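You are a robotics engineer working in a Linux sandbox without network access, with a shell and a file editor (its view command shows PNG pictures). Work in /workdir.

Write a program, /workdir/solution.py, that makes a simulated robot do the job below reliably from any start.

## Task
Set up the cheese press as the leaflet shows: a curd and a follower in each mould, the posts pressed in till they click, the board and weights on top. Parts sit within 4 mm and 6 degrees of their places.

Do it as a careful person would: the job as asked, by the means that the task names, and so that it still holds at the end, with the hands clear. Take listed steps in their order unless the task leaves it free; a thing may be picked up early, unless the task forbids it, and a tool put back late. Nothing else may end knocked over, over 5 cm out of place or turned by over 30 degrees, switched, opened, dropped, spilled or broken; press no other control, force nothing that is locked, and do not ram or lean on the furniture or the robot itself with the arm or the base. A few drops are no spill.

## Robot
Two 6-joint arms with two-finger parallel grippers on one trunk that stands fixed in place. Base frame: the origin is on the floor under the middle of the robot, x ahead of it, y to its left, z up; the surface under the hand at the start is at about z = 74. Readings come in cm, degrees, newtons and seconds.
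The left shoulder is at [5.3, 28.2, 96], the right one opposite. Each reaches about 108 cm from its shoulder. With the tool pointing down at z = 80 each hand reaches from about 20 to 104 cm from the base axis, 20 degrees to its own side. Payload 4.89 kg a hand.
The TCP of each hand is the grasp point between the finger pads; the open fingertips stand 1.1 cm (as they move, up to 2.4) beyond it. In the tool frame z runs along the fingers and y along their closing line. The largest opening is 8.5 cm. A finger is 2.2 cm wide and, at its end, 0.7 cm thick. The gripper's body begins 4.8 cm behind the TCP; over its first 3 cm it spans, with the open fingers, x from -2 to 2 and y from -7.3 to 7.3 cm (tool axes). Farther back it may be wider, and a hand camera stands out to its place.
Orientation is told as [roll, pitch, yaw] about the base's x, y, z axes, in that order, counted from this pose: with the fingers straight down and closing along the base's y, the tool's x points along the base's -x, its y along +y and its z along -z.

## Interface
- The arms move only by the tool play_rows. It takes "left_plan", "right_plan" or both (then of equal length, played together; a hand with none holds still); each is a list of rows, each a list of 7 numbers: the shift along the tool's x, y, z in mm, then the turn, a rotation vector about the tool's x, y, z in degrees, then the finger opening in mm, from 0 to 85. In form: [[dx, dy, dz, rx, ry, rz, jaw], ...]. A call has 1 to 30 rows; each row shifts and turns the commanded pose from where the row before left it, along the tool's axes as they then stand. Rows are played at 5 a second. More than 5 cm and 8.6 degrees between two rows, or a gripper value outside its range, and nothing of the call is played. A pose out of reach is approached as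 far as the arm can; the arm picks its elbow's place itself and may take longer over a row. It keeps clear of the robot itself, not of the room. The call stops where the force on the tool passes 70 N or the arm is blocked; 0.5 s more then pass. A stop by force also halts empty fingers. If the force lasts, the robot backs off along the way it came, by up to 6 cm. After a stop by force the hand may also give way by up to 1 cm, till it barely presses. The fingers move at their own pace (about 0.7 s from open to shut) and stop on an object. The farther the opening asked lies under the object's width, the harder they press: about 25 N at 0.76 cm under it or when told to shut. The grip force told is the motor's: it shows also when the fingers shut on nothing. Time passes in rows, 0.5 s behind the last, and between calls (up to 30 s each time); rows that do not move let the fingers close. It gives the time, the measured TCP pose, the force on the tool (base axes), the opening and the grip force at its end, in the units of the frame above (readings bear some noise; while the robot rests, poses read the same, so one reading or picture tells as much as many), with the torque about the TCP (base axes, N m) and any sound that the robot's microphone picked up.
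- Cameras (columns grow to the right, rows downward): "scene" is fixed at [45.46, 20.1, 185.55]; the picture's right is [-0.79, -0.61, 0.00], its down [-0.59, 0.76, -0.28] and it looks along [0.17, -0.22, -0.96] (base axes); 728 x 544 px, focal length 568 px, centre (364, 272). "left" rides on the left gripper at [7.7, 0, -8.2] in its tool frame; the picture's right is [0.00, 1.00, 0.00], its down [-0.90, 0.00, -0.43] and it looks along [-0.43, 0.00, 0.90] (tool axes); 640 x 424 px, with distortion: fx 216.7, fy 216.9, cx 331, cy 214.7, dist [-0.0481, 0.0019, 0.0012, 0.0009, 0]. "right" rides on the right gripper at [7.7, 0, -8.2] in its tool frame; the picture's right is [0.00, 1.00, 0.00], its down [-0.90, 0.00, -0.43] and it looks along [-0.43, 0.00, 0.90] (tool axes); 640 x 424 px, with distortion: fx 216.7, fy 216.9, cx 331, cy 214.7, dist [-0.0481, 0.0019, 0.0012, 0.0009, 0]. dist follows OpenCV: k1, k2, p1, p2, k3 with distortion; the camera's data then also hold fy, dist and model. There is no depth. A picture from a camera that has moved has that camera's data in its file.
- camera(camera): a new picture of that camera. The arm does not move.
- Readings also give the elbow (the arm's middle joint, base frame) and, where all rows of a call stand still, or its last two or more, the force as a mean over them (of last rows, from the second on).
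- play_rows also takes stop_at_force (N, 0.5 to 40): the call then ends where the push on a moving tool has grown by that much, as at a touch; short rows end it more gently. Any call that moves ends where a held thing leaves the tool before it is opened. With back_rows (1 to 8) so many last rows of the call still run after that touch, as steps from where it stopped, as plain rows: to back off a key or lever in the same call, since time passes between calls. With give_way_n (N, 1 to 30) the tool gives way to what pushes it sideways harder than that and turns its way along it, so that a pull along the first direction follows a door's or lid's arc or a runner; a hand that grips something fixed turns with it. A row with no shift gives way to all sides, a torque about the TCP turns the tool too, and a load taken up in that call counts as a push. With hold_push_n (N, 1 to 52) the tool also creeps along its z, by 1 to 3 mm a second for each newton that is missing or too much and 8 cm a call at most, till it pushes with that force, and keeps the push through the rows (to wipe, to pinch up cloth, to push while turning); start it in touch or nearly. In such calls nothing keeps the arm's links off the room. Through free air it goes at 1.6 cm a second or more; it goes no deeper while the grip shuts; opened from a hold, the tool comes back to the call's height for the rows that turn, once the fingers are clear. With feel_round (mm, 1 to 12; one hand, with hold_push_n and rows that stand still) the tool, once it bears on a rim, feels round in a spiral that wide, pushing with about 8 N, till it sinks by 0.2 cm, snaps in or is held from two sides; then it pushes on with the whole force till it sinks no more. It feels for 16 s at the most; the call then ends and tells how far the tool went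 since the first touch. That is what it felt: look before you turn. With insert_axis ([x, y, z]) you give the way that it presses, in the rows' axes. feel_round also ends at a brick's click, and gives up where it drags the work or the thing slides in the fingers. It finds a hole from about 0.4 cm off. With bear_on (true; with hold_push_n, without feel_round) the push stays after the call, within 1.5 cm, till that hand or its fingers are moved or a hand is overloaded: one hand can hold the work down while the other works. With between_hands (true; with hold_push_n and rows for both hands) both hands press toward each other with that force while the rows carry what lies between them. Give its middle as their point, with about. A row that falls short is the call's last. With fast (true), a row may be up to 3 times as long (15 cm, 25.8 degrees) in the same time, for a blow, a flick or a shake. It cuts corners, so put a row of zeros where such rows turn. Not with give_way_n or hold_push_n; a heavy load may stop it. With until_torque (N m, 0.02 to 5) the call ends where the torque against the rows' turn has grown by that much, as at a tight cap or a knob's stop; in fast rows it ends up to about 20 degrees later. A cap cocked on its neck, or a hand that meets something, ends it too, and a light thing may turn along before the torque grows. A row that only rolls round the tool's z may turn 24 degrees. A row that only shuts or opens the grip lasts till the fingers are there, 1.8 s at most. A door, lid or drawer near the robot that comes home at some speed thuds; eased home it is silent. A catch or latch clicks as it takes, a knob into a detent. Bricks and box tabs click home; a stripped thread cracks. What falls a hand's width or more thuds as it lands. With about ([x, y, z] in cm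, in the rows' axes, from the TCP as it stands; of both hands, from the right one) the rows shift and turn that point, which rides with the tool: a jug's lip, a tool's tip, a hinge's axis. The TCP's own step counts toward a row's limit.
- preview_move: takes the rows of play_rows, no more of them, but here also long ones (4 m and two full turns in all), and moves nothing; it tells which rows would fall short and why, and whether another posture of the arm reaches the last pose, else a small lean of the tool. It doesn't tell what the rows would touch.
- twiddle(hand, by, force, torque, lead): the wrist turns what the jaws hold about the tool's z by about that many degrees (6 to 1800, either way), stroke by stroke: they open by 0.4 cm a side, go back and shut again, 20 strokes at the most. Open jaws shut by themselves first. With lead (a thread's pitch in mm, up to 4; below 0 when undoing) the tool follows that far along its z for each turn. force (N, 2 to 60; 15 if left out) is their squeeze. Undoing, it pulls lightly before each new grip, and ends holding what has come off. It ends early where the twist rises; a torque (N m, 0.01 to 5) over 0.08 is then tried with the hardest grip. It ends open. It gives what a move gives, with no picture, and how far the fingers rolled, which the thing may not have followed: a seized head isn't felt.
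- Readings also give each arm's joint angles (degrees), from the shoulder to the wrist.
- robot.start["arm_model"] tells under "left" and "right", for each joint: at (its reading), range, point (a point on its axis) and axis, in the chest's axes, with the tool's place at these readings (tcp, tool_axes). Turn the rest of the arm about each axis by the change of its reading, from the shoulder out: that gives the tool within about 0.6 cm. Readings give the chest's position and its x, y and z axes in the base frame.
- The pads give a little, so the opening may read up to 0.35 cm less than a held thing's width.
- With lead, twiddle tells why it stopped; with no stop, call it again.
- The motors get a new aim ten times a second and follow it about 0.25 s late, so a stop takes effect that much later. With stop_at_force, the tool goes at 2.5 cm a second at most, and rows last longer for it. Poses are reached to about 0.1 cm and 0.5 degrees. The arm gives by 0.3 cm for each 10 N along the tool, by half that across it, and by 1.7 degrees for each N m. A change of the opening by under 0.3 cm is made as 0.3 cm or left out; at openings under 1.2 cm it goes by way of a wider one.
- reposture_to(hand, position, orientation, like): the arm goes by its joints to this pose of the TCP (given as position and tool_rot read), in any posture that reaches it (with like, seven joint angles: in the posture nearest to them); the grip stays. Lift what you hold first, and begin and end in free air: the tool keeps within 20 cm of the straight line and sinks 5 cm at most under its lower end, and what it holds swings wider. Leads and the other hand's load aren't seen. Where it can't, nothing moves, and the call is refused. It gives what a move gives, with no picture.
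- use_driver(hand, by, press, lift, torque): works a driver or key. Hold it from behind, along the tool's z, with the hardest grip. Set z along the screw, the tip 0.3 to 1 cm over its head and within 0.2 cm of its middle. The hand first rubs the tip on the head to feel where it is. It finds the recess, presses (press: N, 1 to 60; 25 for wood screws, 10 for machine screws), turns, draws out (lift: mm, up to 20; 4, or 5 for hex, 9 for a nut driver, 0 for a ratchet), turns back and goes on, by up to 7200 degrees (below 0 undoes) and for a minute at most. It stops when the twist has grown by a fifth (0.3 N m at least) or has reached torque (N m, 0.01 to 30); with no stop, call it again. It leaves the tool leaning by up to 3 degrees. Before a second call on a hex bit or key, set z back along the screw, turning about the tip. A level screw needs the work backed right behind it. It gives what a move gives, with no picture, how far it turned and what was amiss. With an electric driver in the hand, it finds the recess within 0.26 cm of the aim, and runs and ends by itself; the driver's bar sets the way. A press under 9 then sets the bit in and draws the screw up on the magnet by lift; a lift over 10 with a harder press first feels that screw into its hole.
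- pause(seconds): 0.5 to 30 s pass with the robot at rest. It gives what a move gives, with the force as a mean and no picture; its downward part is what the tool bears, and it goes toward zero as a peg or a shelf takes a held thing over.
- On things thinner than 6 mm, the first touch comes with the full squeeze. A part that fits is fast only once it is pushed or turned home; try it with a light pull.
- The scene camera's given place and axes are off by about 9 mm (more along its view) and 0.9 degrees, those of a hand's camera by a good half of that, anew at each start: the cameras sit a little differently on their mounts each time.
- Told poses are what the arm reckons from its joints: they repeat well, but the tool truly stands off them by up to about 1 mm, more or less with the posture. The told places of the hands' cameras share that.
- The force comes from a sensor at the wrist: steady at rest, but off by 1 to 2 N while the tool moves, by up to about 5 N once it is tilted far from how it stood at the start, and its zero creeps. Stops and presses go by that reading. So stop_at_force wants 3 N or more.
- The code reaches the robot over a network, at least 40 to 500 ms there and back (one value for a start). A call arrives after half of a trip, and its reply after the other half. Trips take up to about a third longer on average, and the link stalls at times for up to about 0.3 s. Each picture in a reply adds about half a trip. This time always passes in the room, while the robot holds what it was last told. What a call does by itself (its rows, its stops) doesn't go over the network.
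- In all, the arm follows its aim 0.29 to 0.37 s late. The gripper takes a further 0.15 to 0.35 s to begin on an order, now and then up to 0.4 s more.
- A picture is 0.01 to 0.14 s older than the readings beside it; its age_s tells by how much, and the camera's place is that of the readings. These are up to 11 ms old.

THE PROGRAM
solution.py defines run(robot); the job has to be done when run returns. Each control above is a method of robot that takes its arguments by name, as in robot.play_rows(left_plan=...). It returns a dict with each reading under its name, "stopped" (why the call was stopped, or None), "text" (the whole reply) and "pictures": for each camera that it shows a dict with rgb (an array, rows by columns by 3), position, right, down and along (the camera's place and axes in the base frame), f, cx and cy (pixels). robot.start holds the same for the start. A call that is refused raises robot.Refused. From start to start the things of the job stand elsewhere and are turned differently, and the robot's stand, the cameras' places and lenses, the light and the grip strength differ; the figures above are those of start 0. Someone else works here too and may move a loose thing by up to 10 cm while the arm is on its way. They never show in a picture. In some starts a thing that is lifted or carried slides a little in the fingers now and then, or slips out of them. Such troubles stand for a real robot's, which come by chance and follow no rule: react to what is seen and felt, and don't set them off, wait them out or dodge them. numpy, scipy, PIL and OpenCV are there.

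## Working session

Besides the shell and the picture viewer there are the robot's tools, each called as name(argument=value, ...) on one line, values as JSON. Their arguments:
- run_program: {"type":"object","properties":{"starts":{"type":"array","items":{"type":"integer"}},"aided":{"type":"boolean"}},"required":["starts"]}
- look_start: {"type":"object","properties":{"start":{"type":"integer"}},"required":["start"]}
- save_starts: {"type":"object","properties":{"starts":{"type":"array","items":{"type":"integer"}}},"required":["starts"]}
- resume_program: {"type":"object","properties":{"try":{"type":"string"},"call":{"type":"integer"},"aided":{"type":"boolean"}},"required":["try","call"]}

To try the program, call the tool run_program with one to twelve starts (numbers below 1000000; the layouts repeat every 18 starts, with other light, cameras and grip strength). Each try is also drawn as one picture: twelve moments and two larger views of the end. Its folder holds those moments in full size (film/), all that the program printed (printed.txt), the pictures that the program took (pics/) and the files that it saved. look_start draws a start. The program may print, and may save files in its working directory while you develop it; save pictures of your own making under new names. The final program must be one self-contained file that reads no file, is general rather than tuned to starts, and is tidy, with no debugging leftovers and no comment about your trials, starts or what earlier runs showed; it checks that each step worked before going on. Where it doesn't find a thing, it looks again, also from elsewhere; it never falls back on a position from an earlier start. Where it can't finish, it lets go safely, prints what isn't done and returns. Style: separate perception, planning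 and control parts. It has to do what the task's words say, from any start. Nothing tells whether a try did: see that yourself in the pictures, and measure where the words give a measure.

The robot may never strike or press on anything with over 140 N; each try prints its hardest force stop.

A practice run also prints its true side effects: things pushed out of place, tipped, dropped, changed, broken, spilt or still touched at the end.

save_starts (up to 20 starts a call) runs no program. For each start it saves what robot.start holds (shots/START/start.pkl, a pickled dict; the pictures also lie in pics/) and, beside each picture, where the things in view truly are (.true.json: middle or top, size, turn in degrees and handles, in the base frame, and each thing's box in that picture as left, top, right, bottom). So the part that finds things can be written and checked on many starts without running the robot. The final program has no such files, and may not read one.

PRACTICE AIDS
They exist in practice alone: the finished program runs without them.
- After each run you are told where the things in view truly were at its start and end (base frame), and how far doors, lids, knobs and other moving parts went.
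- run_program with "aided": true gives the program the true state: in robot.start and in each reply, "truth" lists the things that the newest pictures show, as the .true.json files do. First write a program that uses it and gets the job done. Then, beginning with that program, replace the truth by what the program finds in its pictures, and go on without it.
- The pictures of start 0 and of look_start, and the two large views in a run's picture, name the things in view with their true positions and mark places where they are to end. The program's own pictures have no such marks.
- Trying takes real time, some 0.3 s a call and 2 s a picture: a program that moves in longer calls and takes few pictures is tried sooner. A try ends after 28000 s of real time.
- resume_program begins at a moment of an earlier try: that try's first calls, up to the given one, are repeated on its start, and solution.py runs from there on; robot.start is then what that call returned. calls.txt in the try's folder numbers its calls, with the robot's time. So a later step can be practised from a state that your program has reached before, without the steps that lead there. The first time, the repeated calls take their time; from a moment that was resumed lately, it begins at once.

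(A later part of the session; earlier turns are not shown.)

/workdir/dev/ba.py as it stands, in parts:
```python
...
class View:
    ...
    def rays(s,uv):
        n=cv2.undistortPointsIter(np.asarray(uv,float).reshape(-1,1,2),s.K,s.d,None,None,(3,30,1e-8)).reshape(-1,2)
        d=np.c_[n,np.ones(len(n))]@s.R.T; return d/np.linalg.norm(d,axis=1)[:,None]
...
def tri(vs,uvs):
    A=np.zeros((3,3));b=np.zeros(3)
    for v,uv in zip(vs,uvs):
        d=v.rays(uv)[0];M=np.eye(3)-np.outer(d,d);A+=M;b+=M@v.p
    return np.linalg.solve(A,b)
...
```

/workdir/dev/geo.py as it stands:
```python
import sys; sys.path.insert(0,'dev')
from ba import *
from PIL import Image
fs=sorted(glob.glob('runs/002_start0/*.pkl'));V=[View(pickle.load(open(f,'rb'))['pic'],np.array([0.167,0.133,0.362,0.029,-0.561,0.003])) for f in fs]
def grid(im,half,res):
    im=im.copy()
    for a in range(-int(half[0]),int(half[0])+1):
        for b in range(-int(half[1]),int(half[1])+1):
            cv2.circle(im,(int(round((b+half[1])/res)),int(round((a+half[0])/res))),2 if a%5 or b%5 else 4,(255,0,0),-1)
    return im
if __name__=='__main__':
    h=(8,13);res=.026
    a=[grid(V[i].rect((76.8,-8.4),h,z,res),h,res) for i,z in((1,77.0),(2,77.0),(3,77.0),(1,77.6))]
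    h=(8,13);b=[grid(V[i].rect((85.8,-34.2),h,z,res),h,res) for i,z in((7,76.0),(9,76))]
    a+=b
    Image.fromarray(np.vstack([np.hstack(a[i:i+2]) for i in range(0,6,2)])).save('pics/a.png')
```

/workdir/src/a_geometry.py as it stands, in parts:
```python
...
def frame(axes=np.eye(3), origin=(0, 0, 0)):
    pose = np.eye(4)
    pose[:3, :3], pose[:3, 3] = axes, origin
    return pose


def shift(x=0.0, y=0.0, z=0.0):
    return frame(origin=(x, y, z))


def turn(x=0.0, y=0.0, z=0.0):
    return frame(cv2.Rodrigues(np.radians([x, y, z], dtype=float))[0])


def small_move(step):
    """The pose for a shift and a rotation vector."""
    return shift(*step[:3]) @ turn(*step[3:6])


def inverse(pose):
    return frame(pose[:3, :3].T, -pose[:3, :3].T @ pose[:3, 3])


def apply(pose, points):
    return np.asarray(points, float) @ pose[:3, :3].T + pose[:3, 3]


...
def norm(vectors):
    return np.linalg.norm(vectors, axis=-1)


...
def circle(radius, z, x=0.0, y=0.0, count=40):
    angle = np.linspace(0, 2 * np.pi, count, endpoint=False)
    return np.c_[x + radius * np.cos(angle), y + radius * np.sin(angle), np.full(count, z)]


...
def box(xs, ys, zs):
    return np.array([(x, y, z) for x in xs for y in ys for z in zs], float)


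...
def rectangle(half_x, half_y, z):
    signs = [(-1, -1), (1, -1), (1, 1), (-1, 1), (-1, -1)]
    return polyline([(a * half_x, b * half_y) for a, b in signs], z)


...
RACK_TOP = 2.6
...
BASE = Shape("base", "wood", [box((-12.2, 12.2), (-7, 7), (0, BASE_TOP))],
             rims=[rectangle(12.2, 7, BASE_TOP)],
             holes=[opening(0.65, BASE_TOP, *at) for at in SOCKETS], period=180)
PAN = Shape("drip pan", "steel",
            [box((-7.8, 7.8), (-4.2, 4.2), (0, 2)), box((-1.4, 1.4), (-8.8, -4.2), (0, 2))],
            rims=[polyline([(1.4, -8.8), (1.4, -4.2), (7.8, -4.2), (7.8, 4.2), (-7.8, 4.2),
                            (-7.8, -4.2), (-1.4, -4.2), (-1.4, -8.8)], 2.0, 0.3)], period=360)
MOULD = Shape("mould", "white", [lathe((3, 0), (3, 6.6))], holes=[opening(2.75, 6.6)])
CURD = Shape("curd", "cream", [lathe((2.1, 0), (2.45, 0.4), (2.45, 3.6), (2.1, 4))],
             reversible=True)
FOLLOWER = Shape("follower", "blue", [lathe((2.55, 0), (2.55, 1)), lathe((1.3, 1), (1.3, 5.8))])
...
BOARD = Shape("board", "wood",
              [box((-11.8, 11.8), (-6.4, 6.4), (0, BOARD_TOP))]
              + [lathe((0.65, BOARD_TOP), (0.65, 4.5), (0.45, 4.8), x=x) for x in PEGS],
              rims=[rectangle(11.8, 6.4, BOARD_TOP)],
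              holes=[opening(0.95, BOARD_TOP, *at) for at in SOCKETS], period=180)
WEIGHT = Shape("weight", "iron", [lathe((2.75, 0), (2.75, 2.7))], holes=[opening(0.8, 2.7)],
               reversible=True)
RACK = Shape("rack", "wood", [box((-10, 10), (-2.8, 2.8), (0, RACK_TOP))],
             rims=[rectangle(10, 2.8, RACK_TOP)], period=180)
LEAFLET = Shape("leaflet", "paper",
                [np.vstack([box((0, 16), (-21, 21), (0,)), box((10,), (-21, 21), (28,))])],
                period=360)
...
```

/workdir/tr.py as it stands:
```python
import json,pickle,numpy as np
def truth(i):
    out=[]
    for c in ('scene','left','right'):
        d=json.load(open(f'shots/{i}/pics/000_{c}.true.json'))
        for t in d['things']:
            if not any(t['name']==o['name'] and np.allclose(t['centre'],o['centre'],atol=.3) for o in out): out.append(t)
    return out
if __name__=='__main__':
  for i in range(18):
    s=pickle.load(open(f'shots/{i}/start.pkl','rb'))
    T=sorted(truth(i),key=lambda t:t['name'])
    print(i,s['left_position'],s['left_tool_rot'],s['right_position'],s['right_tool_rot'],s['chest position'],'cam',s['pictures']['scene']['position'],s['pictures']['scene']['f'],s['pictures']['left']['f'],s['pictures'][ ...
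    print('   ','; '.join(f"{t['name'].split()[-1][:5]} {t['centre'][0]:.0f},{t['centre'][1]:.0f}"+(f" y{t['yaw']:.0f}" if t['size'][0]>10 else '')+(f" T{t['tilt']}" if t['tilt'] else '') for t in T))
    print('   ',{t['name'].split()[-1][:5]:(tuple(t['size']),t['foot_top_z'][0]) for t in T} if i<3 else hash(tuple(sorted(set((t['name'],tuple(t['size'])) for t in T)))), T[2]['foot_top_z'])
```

View /workdir/pics/a.png

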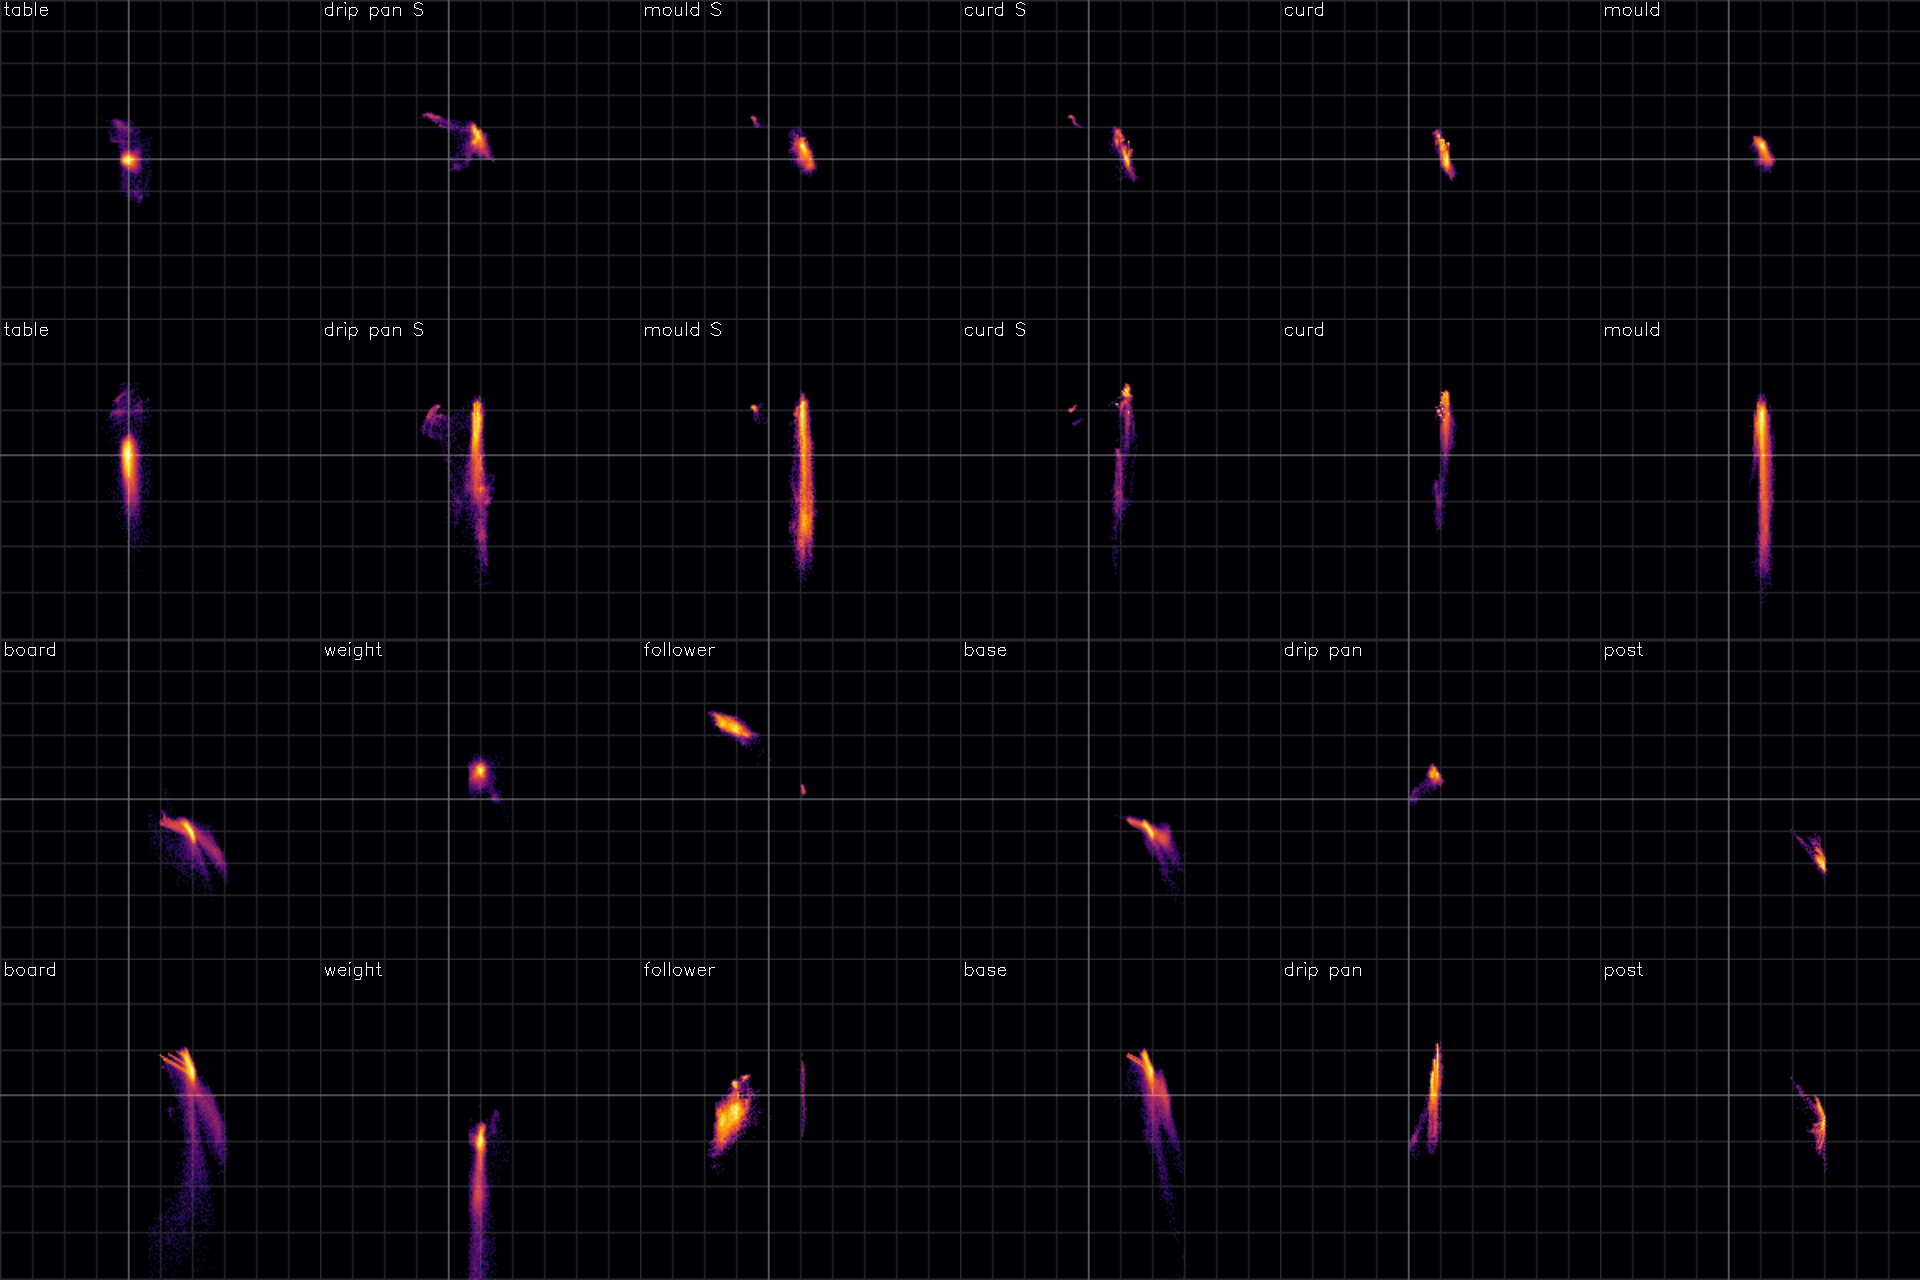

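```bash
cd /workdir; cat > dev/t1.py <<'E'
import sys; sys.path.insert(0,'dev')
from geo import *
def q(x,y,c=0,r=0): return ((x-960*c+.5)/1.5-.5,(y-636*r+.5)/1.5-.5)
def on(v,uv,z=74):
    d=v.rays(uv)[0]; return (v.p+d*(z-v.p[2])/d[2]).round(1)
print('bottom',tri([V[4],V[5],V[6]],[q(207,1437,0,2),q(1057,1417,1,2),q(485,373)]),tri([V[4],V[5],V[6]],[q(808,1428,0,2),q(1603,1392,1,2),q(911,364)]))
print('top',tri([V[5],V[14]],[q(1122,1759,1,2),q(581,1222,0,1)]))
for uv in (q(1122,1759,1,2),q(1572,1773,1,2)):
    d=V[5].rays(uv)[0]; print([(V[5].p+d*(x-V[5].p[0])/d[0]).round(1) for x in (103,106,109)])
print('back',on(V[9],q(962,960,1,1)),on(V[9],q(1260,955,1,1)),on(V[10],q(70,1637,0,2)),on(V[10],q(332,1637,0,2)))
print('rack',tri([V[1],V[2]],[q(1815,277,1),q(820,968,0,1)]),tri([V[1],V[2]],[q(1750,371,1),q(795,1070,0,1)]),on(V[0],q(839,312),76.6))
E
python3 dev/t1.py
cat > src/b_perception.py <<'E'
# =============================================================================
# Perception
# =============================================================================

@dataclass(eq=False)
class Thing:
    shape: Shape
    pose: np.ndarray
    match: float = 0.0      # share of its edges that the last pictures bore out

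    @property
    def middle(self):
        return apply(self.pose, self.shape.middle)


def ramp(value, low, high):
    return np.clip((value - low) / (high - low), 0, 1)


def greyness(red, blue):
    return ramp(red, 0.07, 0.14) * ramp(red, 0.40, 0.31) * ramp(blue, -0.16, -0.08)


# Each colour as a function of redness, blueness and brightness against the table's green.
COLOURS = {
    "table": lambda r, b, v: ramp(abs(r), 0.12, 0.07) * ramp(abs(b), 0.16, 0.10),
    "wood": lambda r, b, v: ramp(r, 0.10, 0.18) * ramp(b, -0.04, -0.10),
    "brown": lambda r, b, v: ramp(r - b, 0.30, 0.90),
    "blue": lambda r, b, v: ramp(b - r, 0.18, 0.45),
    "steel": lambda r, b, v: greyness(r, b) * ramp(b, -0.04, 0.04),
    "white": lambda r, b, v: greyness(r, b) * (0.6 + 0.4 * ramp(v, -0.3, 0.1)),
    "paper": lambda r, b, v: ramp(r, 0.07, 0.14),
    "cream": lambda r, b, v: (ramp(r, 0.08, 0.16) * ramp(r, 0.42, 0.33) * ramp(b, -0.24, -0.16)
                              * ramp(v - 2 * b, -0.35, -0.05)),
    "iron": lambda r, b, v: ramp(r + b, 0.10, 0.24) * ramp(b, -0.02, 0.06) * ramp(v, 0.0, -0.35),
}
# The mix of red, green and blue in which a top face stands out from its surroundings.
CHANNELS = {"wood": (0.8, 0.2, 0.0), "steel": (0.3, 0.0, 0.7)}


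def log_colour(rgb):
    level = np.log(cv2.GaussianBlur(rgb.astype(np.float32), (0, 0), 0.8) + 8)
    return np.dstack([level[..., 0] - level[..., 1], level[..., 2] - level[..., 1], level[..., 1]])


def table_colour(colour):
    """The typical colour of the green table top in a picture, or None if little of it shows."""
    red, blue, level = colour[::3, ::3].transpose(2, 0, 1)
    green = (red < -0.13) & (red > -0.6) & (blue > -0.3) & (blue < 0.03) & (level > 3.8)
    return np.median(colour[::3, ::3][green], axis=0) if green.mean() > 0.03 else None


class View:
    """A picture with its camera. mount corrects the camera's told pose."""

    def __init__(self, picture, mount, usual_green=None):
        left, _, right = np.linalg.svd(np.array([picture[k] for k in ("right", "down", "along")]).T)
        self.told = frame(left @ right, picture["position"])
        self.pose = self.told @ mount
        self.focal = np.array([picture["f"], picture.get("fy", picture["f"])])
        self.centre = np.array([picture["cx"], picture["cy"]]) - 0.5
        self.lens = picture.get("dist", np.zeros(5))
        self.rgb = cv2.GaussianBlur(np.asarray(picture["rgb"], np.float32), (0, 0), 0.6)
        colour = log_colour(np.asarray(picture["rgb"]))
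        greens = (table_colour(colour), usual_green, np.median(colour, axis=(0, 1)))
        self.green = next(green for green in greens if green is not None)
        self.colour = colour - self.green
        self.tool = None        # for a hand's camera: the tool's pose
        self.gripper = []       # and the gripper, as a thing that hides others
        self._cues = {}

    def cue(self, colour):
        """For each pixel, how well it fits this colour (0 to 1)."""
        if colour not in self._cues:
            self._cues[colour] = COLOURS[colour](*self.colour.transpose(2, 0, 1)).astype(np.float32)
        return self._cues[colour]

    def project(self, points):
        local = apply(inverse(self.pose), points)
        depth = np.maximum(local[..., 2], 0.01)
        x, y = local[..., 0] / depth, local[..., 1] / depth
        k1, k2, p1, p2, k3 = self.lens
        r2 = np.minimum(x * x + y * y, 6.0)
        gain = 1 + r2 * (k1 + r2 * (k2 + r2 * k3)) + np.clip(2 * (p1 * y + p2 * x), -0.1, 0.1)
        return np.stack([x * gain + p2 * r2, y * gain + p1 * r2], -1) * self.focal + self.centre

    def holds(self, pixels, border=3):
        return np.all((pixels > border) & (pixels < np.array(self.rgb.shape[1::-1]) - border), -1)

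    def sees(self, points, others):
        """Which points lie in the picture, hidden neither by the gripper nor by other things."""
        seen = self.holds(self.project(points))
        for thing in self.gripper + list(others):
            local = inverse(thing.pose)
            eye, ends = apply(local, self.pose[:3, 3]), apply(local, points)
            for faces in thing.shape.faces:
                seen &= ~pierces(eye, ends, faces, 0.12)
        return seen


def sample(image, pixels):
    pixels = np.clip(pixels, -9999, 9999).astype(np.float32)
    return cv2.remap(image, pixels[..., 0], pixels[..., 1], cv2.INTER_LINEAR,
                     borderMode=cv2.BORDER_REPLICATE)


def pierces(eye, ends, faces, margin):
    """Which lines of sight pass through a convex piece before they get to their ends."""
    start = faces[:, :3] @ eye + faces[:, 3] - margin
    rate = (ends - eye) @ faces[:, :3].T + 1e-12
    crossing = -start / rate
    enter = np.where(rate < 0, crossing, 0).max(axis=1)
    leave = np.where(rate > 0, crossing, 1).min(axis=1)
    return np.maximum(enter, 0) < np.minimum(leave, 1 - 3 * abs(margin) / norm(ends - eye))


def silhouette(view, solid, pose):
    """Points on the outline of a convex piece, with the outward directions in the picture."""
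    pixels = view.project(apply(pose, solid))
    hull = cv2.convexHull(np.clip(pixels, -2000, 2000).astype(np.float32), returnPoints=False)[:, 0]
    hull = np.append(hull, hull[0])
    sides = np.diff(pixels[hull], axis=0)
    run = np.append(0, np.cumsum(norm(sides) + 1e-9))
    at = np.linspace(0, run[-1], int(np.clip(run[-1] / 2.5, 8, 200)), endpoint=False)
    side = np.searchsorted(run, at, "right") - 1
    share = (at - run[side]) / np.diff(run)[side]
    depth = np.maximum(apply(inverse(view.pose) @ pose, solid)[hull, 2], 0.01)
    share = (share * depth[side] / (share * depth[side] + (1 - share) * depth[side + 1]))[:, None]
    points = solid[hull[side]] * (1 - share) + solid[hull[side + 1]] * share
    return points, sides[side, ::-1] * [1, -1] / np.diff(run)[side, None]


def top_edge(view, edge, pose):
    """Outward directions in the picture for an edge of the top face, and a weight for each."""
    points, steps = edge
    pixels = view.project(apply(pose, points))
    along = view.project(apply(pose, points + 0.01 * np.cross(UP, steps))) - pixels
    across = view.project(apply(pose, points + 0.01 * steps)) - pixels
    normals = along[:, ::-1] * [1, -1] / (norm(along)[:, None] + 1e-12)
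    spacing = norm(along) * 100 * norm(points[1] - points[0])
    return normals * np.sign((normals * across).sum(1))[:, None], np.minimum(spacing / 2, 1)


def model_edges(view, shape, pose):
    """The edges that a shape shows: points, directions, weights, and which are top edges."""
    eye = apply(inverse(pose), view.pose[:3, 3])
    found = []
    if not shape.rims:
        for index, solid in enumerate(shape.solids):
            points, normals = silhouette(view, solid, pose)
            found.append((points, normals, np.ones(len(points)), False, index))
    for edge in shape.rims + shape.holes:
        normals, weights = top_edge(view, edge, pose)
        sight = eye - edge[0]
        weights *= sight[:, 2] > 0.15 * norm(sight)
        if any(edge is rim for rim in shape.rims) and shape.colour == "wood":
            foot = view.project(apply(pose, edge[0] * [1, 1, 0]))
            flank = ((foot - view.project(apply(pose, edge[0]))) * normals).sum(1)
            weights *= np.where((flank > 0.2) & (flank < 3.5), 0.1, 1)    # two edges blur into one
        found.append((edge[0], normals, weights, True, 0))
    for points, _, weights, _, own in found:
        for index, faces in enumerate(shape.faces):
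            if index != own:
                weights *= ~pierces(eye, points, faces, -0.02)
                if not shape.rims:
                    weights *= ~pierces(eye, 2 * points - eye, faces, -0.02)
    points, normals, weights = (np.concatenate([part[k] for part in found]) for k in range(3))
    on_top = np.concatenate([np.full(len(part[0]), part[3]) for part in found])
    return points, normals, weights, on_top


def find_edges(view, shape, pixels, normals, on_top, reach):
    """Searches along each direction for the shape's edge; gives its offset and its strength."""
    offsets = np.arange(-reach - 2, reach + 2.1, 0.5)
    lines = pixels[:, None] + offsets[:, None] * normals[:, None]
    aside = (normals[:, ::-1] * [1, -1])[:, None]
    rgb = sum(sample(view.rgb, lines + k * aside) for k in (-1, 0, 1)) / 3
    cue = sample(view.cue(shape.colour), lines)
    drop = (rgb[:, 3:-5] - rgb[:, 5:-3]) / (rgb.mean(axis=(1, 2), keepdims=True) + 30)
    inside, outside = np.maximum(cue[:, :-8], cue[:, 2:-6]), cue[:, 8:]
    top = on_top[:, None]
    channel = CHANNELS.get(shape.colour, (0.33, 0.34, 0.33))
    slope = np.where(top, np.maximum(drop @ channel, 0), norm(drop) / 1.5)
    strength = slope * np.where(top, 0.3 + 0.7 * inside, inside * (1 - 0.75 * outside))
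    offsets = offsets[4:-4]
    peak = np.zeros_like(slope, bool)
    peak[:, 1:-1] = (slope[:, 1:-1] >= slope[:, :-2]) & (slope[:, 1:-1] > slope[:, 2:])
    merit = np.sqrt(strength) * peak * np.exp(-0.5 * (offsets / reach) ** 2)
    rows, best = np.arange(len(pixels)), np.clip(merit.argmax(1), 1, len(offsets) - 2)
    before, at, after = (slope[rows, best + k] for k in (-1, 0, 1))
    fine = np.clip(0.25 * (after - before) / (2 * at - before - after + 1e-9), -0.25, 0.25)
    return offsets[best] + fine, ramp(strength[rows, best] * peak[rows, best], 0.004, 0.02)


@dataclass
class Edges:
    """A thing's edges as measured in one view."""
    points: np.ndarray      # on the model, in the base frame
    gains: np.ndarray       # pixels that the model's edge moves for each cm
    offsets: np.ndarray     # pixels from the model's edge to the picture's
    weights: np.ndarray
    expected: float         # the weight that all visible edges would have

    def slopes(self, pivot):
        """How the edges move as the thing shifts along and turns about the pivot's axes."""
        lever = np.cross(self.points - pivot[:3, 3], self.gains)
        return np.c_[self.gains @ pivot[:3, :3], np.radians(lever @ pivot[:3, :3])]

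    def trust(self, reach):
        return self.weights / (1 + (self.offsets / (0.3 * reach)) ** 2) ** 2


def measure_edges(view, shape, pose, others, reach):
    points, normals, weights, on_top = model_edges(view, shape, pose)
    points = apply(pose, points)
    weights = weights * view.sees(points, others)
    pixels = view.project(points)
    offsets, strength = find_edges(view, shape, pixels, normals, on_top, reach)
    gains = np.stack([((view.project(points + step) - pixels) * normals).sum(1) * 100
                      for step in np.eye(3) * 0.01], axis=1)
    return Edges(points, gains, offsets, weights * strength, weights.sum())


def borne_out(measured):
    """The share of the expected edges that the pictures show at their places."""
    hits = sum((edges.weights * ramp(abs(edges.offsets), 1.6, 0.8)).sum() for edges in measured)
    return hits / max(sum(edges.expected for edges in measured), 12.0)


def in_line(views, thing, others):
    """Those of the others that stand near enough to a line of sight to hide the thing."""
    def near(view, other):
        sight, way = thing.middle - view.pose[:3, 3], other.middle - view.pose[:3, 3]
        gap = norm(way - sight * np.clip(way @ sight / (sight @ sight), 0, 1))
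        return gap < 2 + sum(np.hypot(t.shape.radius, t.shape.height / 2) for t in (thing, other))
    return [o for o in others if o is not thing and any(near(view, o) for view in views)]


ON_TABLE = (3, 3, 0.001, 0.01, 0.01, 10)
ANYHOW = (3, 3, 1, 15, 15, 15)
WIDE, NARROW = (10, 7, 5, 3, 2, 2), (4, 3, 2, 2)


def fit(views, thing, others=(), spread=ON_TABLE, reaches=WIDE, pivot=None):
    """Fits a thing's pose to the edges in the views and returns it as a new Thing.

    spread tells how far it may be off along and about the pivot's axes.
    """
    pivot = shift(*thing.middle) if pivot is None else pivot
    others = in_line(views, thing, others)
    stiffness, step, pose = np.diag(1 / np.square(spread)), np.zeros(6), thing.pose
    for reach in reaches:
        normal, pull = stiffness.copy(), -stiffness @ step
        for view in views:
            edges = measure_edges(view, thing.shape, pose, others, reach)
            slopes = edges.slopes(pivot @ shift(*step[:3]))
            weighted = slopes.T * edges.trust(reach) / (0.5 * reach) ** 2
            normal += weighted @ slopes
            pull += weighted @ edges.offsets
        step += np.linalg.solve(normal, pull)
        pose = pivot @ small_move(step) @ inverse(pivot) @ thing.pose
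    match = borne_out([measure_edges(view, thing.shape, pose, others, 2) for view in views])
    return Thing(thing.shape, pose, match)


def fit_mount(views, things, others, spread, reaches):
    """Fits how a camera sits on its mount, along with the poses of the things that it saw.

    Corrects the views, and returns the mount, the things, and how well each view agrees.
    """
    mount, poses = inverse(views[0].told) @ views[0].pose, [thing.pose for thing in things]
    stiffness = np.diag(1 / np.square([0.7] * 6 + list(spread) * len(things)))
    total = np.zeros(len(stiffness))
    hiding = [in_line(views, thing, others) for thing in things]
    for reach in reaches:
        normal, pull, agreement = stiffness.copy(), -stiffness @ total, []
        for view in views:
            measured = [measure_edges(view, thing.shape, pose, near, reach)
                        for thing, pose, near in zip(things, poses, hiding)]
            agreement.append(borne_out(measured))
            for index, edges in enumerate(measured):
                slopes = np.zeros((len(edges.points), len(total)))
                slopes[:, :6] = -edges.slopes(view.pose)
                slopes[:, 6 * index + 6:6 * index + 12] = edges.slopes(shift(*poses[index][:3, 3]))
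                weighted = slopes.T * edges.trust(reach) / (0.5 * reach) ** 2
                normal += weighted @ slopes
                pull += weighted @ edges.offsets
        steps = np.linalg.solve(normal, pull).reshape(-1, 6)
        total += steps.ravel()
        mount = mount @ small_move(steps[0])
        poses = [frame((turn(*step[3:]) @ pose)[:3, :3], pose[:3, 3] + step[:3])
                 for pose, step in zip(poses, steps[1:])]
        for view in views:
            view.pose = view.told @ mount
    return mount, [Thing(t.shape, pose) for t, pose in zip(things, poses)], agreement


def colour_share(view, thing, others=()):
    """The share of a thing's visible inside that has its colour; None if it is mostly hidden."""
    mix = np.random.default_rng(0).dirichlet(np.full(3, 0.7), 120)
    points = []
    for solid in thing.shape.solids[:2]:
        picks = solid[np.random.default_rng(1).integers(len(solid), size=mix.shape)]
        points.append(0.85 * (picks * mix[..., None]).sum(1) + 0.15 * solid.mean(0))
    points = apply(thing.pose, np.vstack(points))
    seen = view.sees(points, in_line([view], thing, others))
    if seen.mean() < 0.4:
        return None
    return float(sample(view.cue(thing.shape.colour), view.project(points[seen])[None]).mean())


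class Plan:
    """A view redrawn as a map of a level plane."""
    CELL = 0.3

    def __init__(self, view, low, high, z):
        self.view, self.low, self.z = view, np.asarray(low, float), z
        xs, ys = (np.arange(a, b, self.CELL) for a, b in zip(low, high))
        self.points = np.stack(np.meshgrid(xs, ys, [z]), axis=-1)[:, :, 0]
        self.pixels = view.project(self.points)
        self.seen = view.holds(self.pixels, 0)

    def cue(self, colour):
        return sample(self.view.cue(colour), self.pixels) * self.seen

    def cells(self, points):
        """The cells behind which these points appear."""
        eye = self.view.pose[:3, 3]
        scale = (eye[2] - self.z) / np.maximum(eye[2] - points[:, 2:], 0.5)
        return (eye[:2] + (points[:, :2] - eye[:2]) * scale - self.low) / self.CELL

    def draw(self, things, size=None, corner=(0, 0)):
        image = np.zeros(self.seen.shape if size is None else size, np.uint8)
        for thing in things:
            for solid in thing.shape.solids:
                cells = (self.cells(apply(thing.pose, solid)) - corner) * 8
                cv2.fillConvexPoly(image, cv2.convexHull(cells.astype(np.int32)), 1, shift=3)
        return image

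    def slide(self, cue, thing, reach):
        """Slides the thing's silhouette over the cue; gives the best overlap and that pose."""
        cells, room = self.cells(apply(thing.pose, thing.shape.corners)), int(reach / self.CELL)
        corner = np.floor(cells.min(0)).astype(int) - 4
        size = np.minimum(np.ceil(cells.max(0)).astype(int) + 5 - corner, 300)
        inside = self.draw([thing], size[::-1], corner)
        band = cv2.dilate(inside, cv2.getStructuringElement(cv2.MORPH_ELLIPSE, (7, 7))) - inside
        template = (inside / max(inside.sum(), 1) - 0.6 * band / max(band.sum(), 1))
        move = np.float32([[1, 0, room - corner[0]], [0, 1, room - corner[1]]])
        window = cv2.warpAffine(cue, move, tuple(int(n) for n in size + 2 * room))
        _, score, _, at = cv2.minMaxLoc(
            cv2.matchTemplate(window, template.astype(np.float32), cv2.TM_CCORR))
        return score, shift(*(np.array(at) - room) * self.CELL) @ thing.pose


def find_table(view):
    """The corners of the table top's outline."""
    plan = Plan(view, (10, -110), (160, 110), TABLE_Z)
    green = cv2.morphologyEx((plan.cue("table") > 0.5).astype(np.uint8), cv2.MORPH_OPEN,
                             np.ones((5, 5), np.uint8))
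    _, labels, stats, _ = cv2.connectedComponentsWithStats(cv2.dilate(green, np.ones((7, 7))))
    largest = (labels == 1 + stats[1:, cv2.CC_STAT_AREA].argmax()) & (green > 0)
    return cv2.convexHull(plan.points[largest][:, :2].astype(np.float32))[:, 0]


def inset(outline, point):
    """How far a point lies inside an outline."""
    return cv2.pointPolygonTest(outline, (float(point[0]), float(point[1])), True)


def resting(shape, attitude, at=(0, 0)):
    """The pose in which a shape lies on the table so turned, with its middle over a point."""
    middle = apply(attitude, shape.middle)
    lowest = apply(attitude, shape.corners)[:, 2].min()
    return shift(at[0] - middle[0], at[1] - middle[1], TABLE_Z - lowest) @ attitude


def attitudes(shape, fallen):
    """The ways in which a shape may stand on the table, or lie after a fall."""
    if shape is LEAFLET:
        return [turn(z=angle) for angle in range(-45, 46, 3)]
    if shape.period:
        return [turn(z=angle) for angle in np.arange(0, shape.period, 5)]
    if not fallen:
        return [np.eye(4)]
    lean, step = (104.6 if shape is FOLLOWER else 90), (5 if shape is POST else 15)
    lying = [turn(z=angle) @ turn(y=lean) for angle in range(0, 360, step)]
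    return lying if shape is POST else [np.eye(4)] + lying


def search(view, shape, table, known, around=None, fallen=False):
    """All places where the view shows this shape apart from the known things, best first."""
    low, high = (table.min(0) - 8, table.max(0) + 8) if around is None else (
        around[:2] - 16 - shape.radius, around[:2] + 16 + shape.radius)
    plan = Plan(view, low, high, TABLE_Z + (0.8 if shape is POST else min(shape.height / 2, 3)))
    on_table = cv2.fillConvexPoly(np.zeros(plan.seen.shape, np.uint8),
                                  ((table - plan.low) / plan.CELL).astype(np.int32), 1)
    free = cv2.dilate(on_table, np.ones((9, 9))) * (1 - plan.draw(known + view.gripper))
    cue = plan.cue(shape.colour) * free
    girth = min(np.ptp(shape.solids[0], axis=0)[:2])
    mass = cv2.GaussianBlur(cue, (0, 0), 0.25 * girth / plan.CELL)
    reach = 8 if shape is POST else 0.6 * shape.radius
    guesses = []
    for _ in range(8 if shape.period else 60):
        _, most, _, cell = cv2.minMaxLoc(mass)
        if most < 0.4:
            break
        cv2.circle(mass, cell, int(1.4 * reach / plan.CELL), 0, -1)
        seed = plan.points[cell[1], cell[0]]
        tried = [plan.slide(cue, Thing(shape, resting(shape, attitude, seed)), reach)
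                 for attitude in attitudes(shape, fallen)]
        ranked = sorted(tried[1:], key=lambda guess: -guess[0])
        guesses += tried[:1] + ranked[:4] if fallen else [max(tried, key=lambda guess: guess[0])]
    found = []
    for overlap, pose in sorted(guesses, key=lambda guess: -guess[0])[:40]:
        if overlap > 0.3:
            thing = fit([view], Thing(shape, pose), known, reaches=(6, 4, 3, 2))
            thing.match *= np.sqrt(overlap * (colour_share(view, thing, known) or 0))
            if inset(table, thing.middle) > -1:
                found.append(thing)
    distinct = []
    for thing in sorted(found, key=lambda thing: -thing.match):
        if all(norm(thing.middle - other.middle) > 0.8 * girth for other in distinct):
            distinct.append(thing)
    return distinct


def gap_to_front(view, base):
    """The base's pose, turned so that the gap between its rails lies on its -y side."""
    def rail_contrast(side):
        grid = np.stack(np.meshgrid(np.linspace(-1.2, 1.2, 7), side * np.linspace(3.4, 6.2, 15),
                                    [BASE_TOP + 0.3]), axis=-1)[:, :, 0]
        profile = sample(view.rgb, view.project(apply(base.pose, grid))).mean(axis=(1, 2))
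        return (np.linspace(profile[0], profile[-1], 15) - profile).max()
    return base.pose if rail_contrast(1) > rail_contrast(-1) else base.pose @ turn(z=180)


E
cat > dev/P.py <<'E'
import sys,glob,pickle,time,json
sys.path[:0]=['.']
exec(''.join(open(f).read() for f in sorted(glob.glob('/workdir/src/[a-y]_*.py'))))
from PIL import Image
np.set_printoptions(precision=2,suppress=True,linewidth=200)
SH={'cheese press base':BASE,'drip pan':PAN,'cheese mould':MOULD,'curd round':CURD,'follower':FOLLOWER,'pressing board':BOARD,'iron weight':WEIGHT,'press post':POST}
def tthing(t):
    sh=SH[t['name']];T=shift(*t['centre'])@turn(z=t['yaw'])@shift(z=-t['size'][2]/2)
    return Thing(sh,T@shift(0,2.3,0) if sh is PAN else T)
def overlay(view,things,others=(),scale=2,crop=None,hull=True):
    im=cv2.resize(np.clip(view.rgb,0,255).astype('u1'),None,fx=scale,fy=scale,interpolation=cv2.INTER_CUBIC)
    P=lambda p:tuple(int(round(x)) for x in np.clip((p+.5)*scale-.5,-9999,9999))
    for t in things:
        pts,n,w,top=model_edges(view,t.shape,t.pose);W=apply(t.pose,pts);w=w*view.sees(W,in_line([view],t,others));px=view.project(W)
        off,st=find_edges(view,t.shape,px,n,top,2)
        for p,a,o,s in zip(px,w,off,st):
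            if a>0: cv2.circle(im,P(p),1 if scale>2 else 0,(0,255,0) if s>.3 and abs(o)<1 else (255,0,0),-1)
    for g in view.gripper if hull else []:
        for s in g.shape.solids:
            s=np.vstack([s[i]*(1-f)+s[j]*f for i in range(0,len(s),max(1,len(s)//20)) for j in range(0,i,max(1,len(s)//20)) for f in np.linspace(0,1,9)])
            px=view.project(apply(g.pose,s));px=px[view.holds(px,-80)]
            if len(px)>2:cv2.polylines(im,[cv2.convexHull((px*scale).astype('i4'))],True,(255,0,255))
    if crop is not None:
        c=P(np.array(crop[:2]));r=int(crop[2]*scale);im=cv2.warpAffine(im,np.float32([[1,0,r-c[0]],[0,1,r-c[1]]]),(2*r,2*r))
    return im
def sheet(ims,n,out='/workdir/pics/a.png'):
    ims=list(ims)
    while len(ims)%n:ims.append(ims[0]*0)
    Image.fromarray(np.vstack([np.hstack(ims[i:i+n]) for i in range(0,len(ims),n)])).save(out)
E
```

```text
bottom [ 94.0337996  -35.10071332  74.4317614 ] [93.34295954  7.17730381 74.53929704]
top [108.80902391 -34.61429069 100.444868  ]
[array([103. , -28.8,  99.6]), array([106. , -31.8, 100.1]), array([109. , -34.9, 100.6])]
[array([103. ,   5.2,  99.7]), array([106. ,   6.1, 100.2]), array([109. ,   7. , 100.7])]
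back [113.8 -34.6  74. ] [ 94.3 -34.8  74. ] [114.4 -33.8  74. ] [ 94.4 -34.5  74. ]
rack [77.2362005   9.7636052  76.70808106] [83.0795406   8.6490485  76.45470196] [82.2 29.2 76.6]
```

```bash
cd /workdir; python3 - <<'E'
import re
p='src/a_geometry.py';s=open(p).read()
s=s.replace("box((-10, 10), (-2.8, 2.8), (0, RACK_TOP))","box((-10, 10), (-3, 3), (0, RACK_TOP))").replace("rectangle(10, 2.8,","rectangle(10, 3,")
s=s.replace("""[np.vstack([box((0, 16), (-21, 21), (0,)), box((10,), (-21, 21), (28,))])]""","""[np.vstack([box((-10.2, 10.2), (-21.1, 21.1), (0, 0.4)),
                            box((4.7,), (-21.1, 21.1), (26.5,))])]""")
open(p,'w').write(s)
E
cat > dev/t2.py <<'E'
exec(open('dev/P.py').read())
from tr import truth
ims=[]
for i in map(int,sys.argv[1:]):
    s=pickle.load(open(f'shots/{i}/start.pkl','rb'));T=[tthing(t) for t in truth(i)]
    t0=time.time();v=View(s['pictures']['scene'],np.eye(4));tab=find_table(v);known=[];line=''
    for sh,n in ((LEAFLET,1),(BASE,1),(BOARD,1),(RACK,1),(PAN,1),(CURD,2),(MOULD,2),(FOLLOWER,2),(WEIGHT,3)):
        f=search(v,sh,tab,known);line+=f' {sh.name[:4]} '+' '.join(f'{x.match:.2f}' for x in f[:n])+'|'+' '.join(f'{x.match:.2f}' for x in f[n:n+1])
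        known+=[x for x in f[:n] if x.match>.3]
    print(i,line,round(time.time()-t0,1))
    ims.append(overlay(v,known,known,scale=1.35))
sheet(ims[:6],2)
E
python3 dev/t2.py 6 7 13 14 15 8 0 1 2 3
```

```text
6  leaf 0.25|0.08 base 0.97|0.56 boar 0.92|0.18 rack 0.84|0.32 drip 0.90|0.39 curd 0.45 0.43|0.42 moul 0.36 0.31|0.27 foll 0.87 0.81| weig 0.91 0.90 0.89|0.28 2.7
7  leaf 0.12|0.07 base 0.91|0.28 boar 0.76| rack 0.77| drip 0.47|0.31 curd 0.96 0.94|0.29 moul 0.78 0.78|0.20 foll 0.85 0.74|0.19 weig 0.90 0.89 0.89|0.38 2.3
13  leaf 0.36|0.19 base 0.81|0.64 boar 0.76|0.15 rack 0.68| drip 0.37|0.31 curd 0.84 0.57|0.41 moul 0.76 0.68|0.25 foll 0.24 0.18| weig 0.92 0.92 0.73|0.35 2.5
14  leaf 0.25|0.11 base 0.92|0.44 boar 0.91| rack 0.77|0.22 drip 0.94|0.47 curd 0.39 0.38|0.35 moul 0.32 0.28|0.26 foll 0.78 0.77|0.17 weig 0.89 0.88 0.51|0.21 2.8
15  leaf 0.38|0.19 base 0.89|0.34 boar 0.82|0.09 rack 0.67|0.25 drip 0.87|0.21 curd 0.97 0.53|0.22 moul 0.75 0.74|0.27 foll 0.92 0.87|0.14 weig 0.93 0.92 0.89|0.35 2.8
8  leaf 0.15|0.12 base 0.58|0.41 boar 0.73|0.12 rack 0.26|0.18 drip 0.58|0.27 curd 0.46 0.44|0.43 moul 0.36 0.33|0.31 foll 0.80 0.78|0.16 weig 0.92 0.91 0.90|0.30 3.0
0  leaf 0.36|0.13 base 0.92|0.25 boar 0.24|0.09 rack 0.82|0.30 drip 0.89|0.21 curd 0.96 0.66|0.38 moul 0.79 0.68|0.19 foll 0.35 0.16|0.12 weig 0.94 0.93 0.90|0.34 2.6
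1  leaf 0.44|0.15 base 0.82|0.37 boar 0.80| rack 0.83| drip 0.92|0.34 curd 0.89 0.27|0.26 moul 0.26 0.21|0.19 foll 0.84 0.24|0.20 weig 0.92 0.91 0.91|0.33 2.7
2  leaf 0.17|0.15 base 0.67|0.53 boar 0.76|0.10 rack 0.65| drip 0.35|0.34 curd 0.96 0.96|0.39 moul 0.51 0.31|0.30 foll 0.74 0.23|0.19 weig 0.94 0.92 0.89|0.40 2.7
3  leaf 0.55|0.16 base 0.95|0.42 boar 0.86| rack 0.49|0.12 drip 0.92|0.25 curd 0.77 0.60|0.23 moul 0.78 0.76|0.25 foll 0.38 0.22|0.14 weig 0.93 0.91 0.91|0.37 2.6
```

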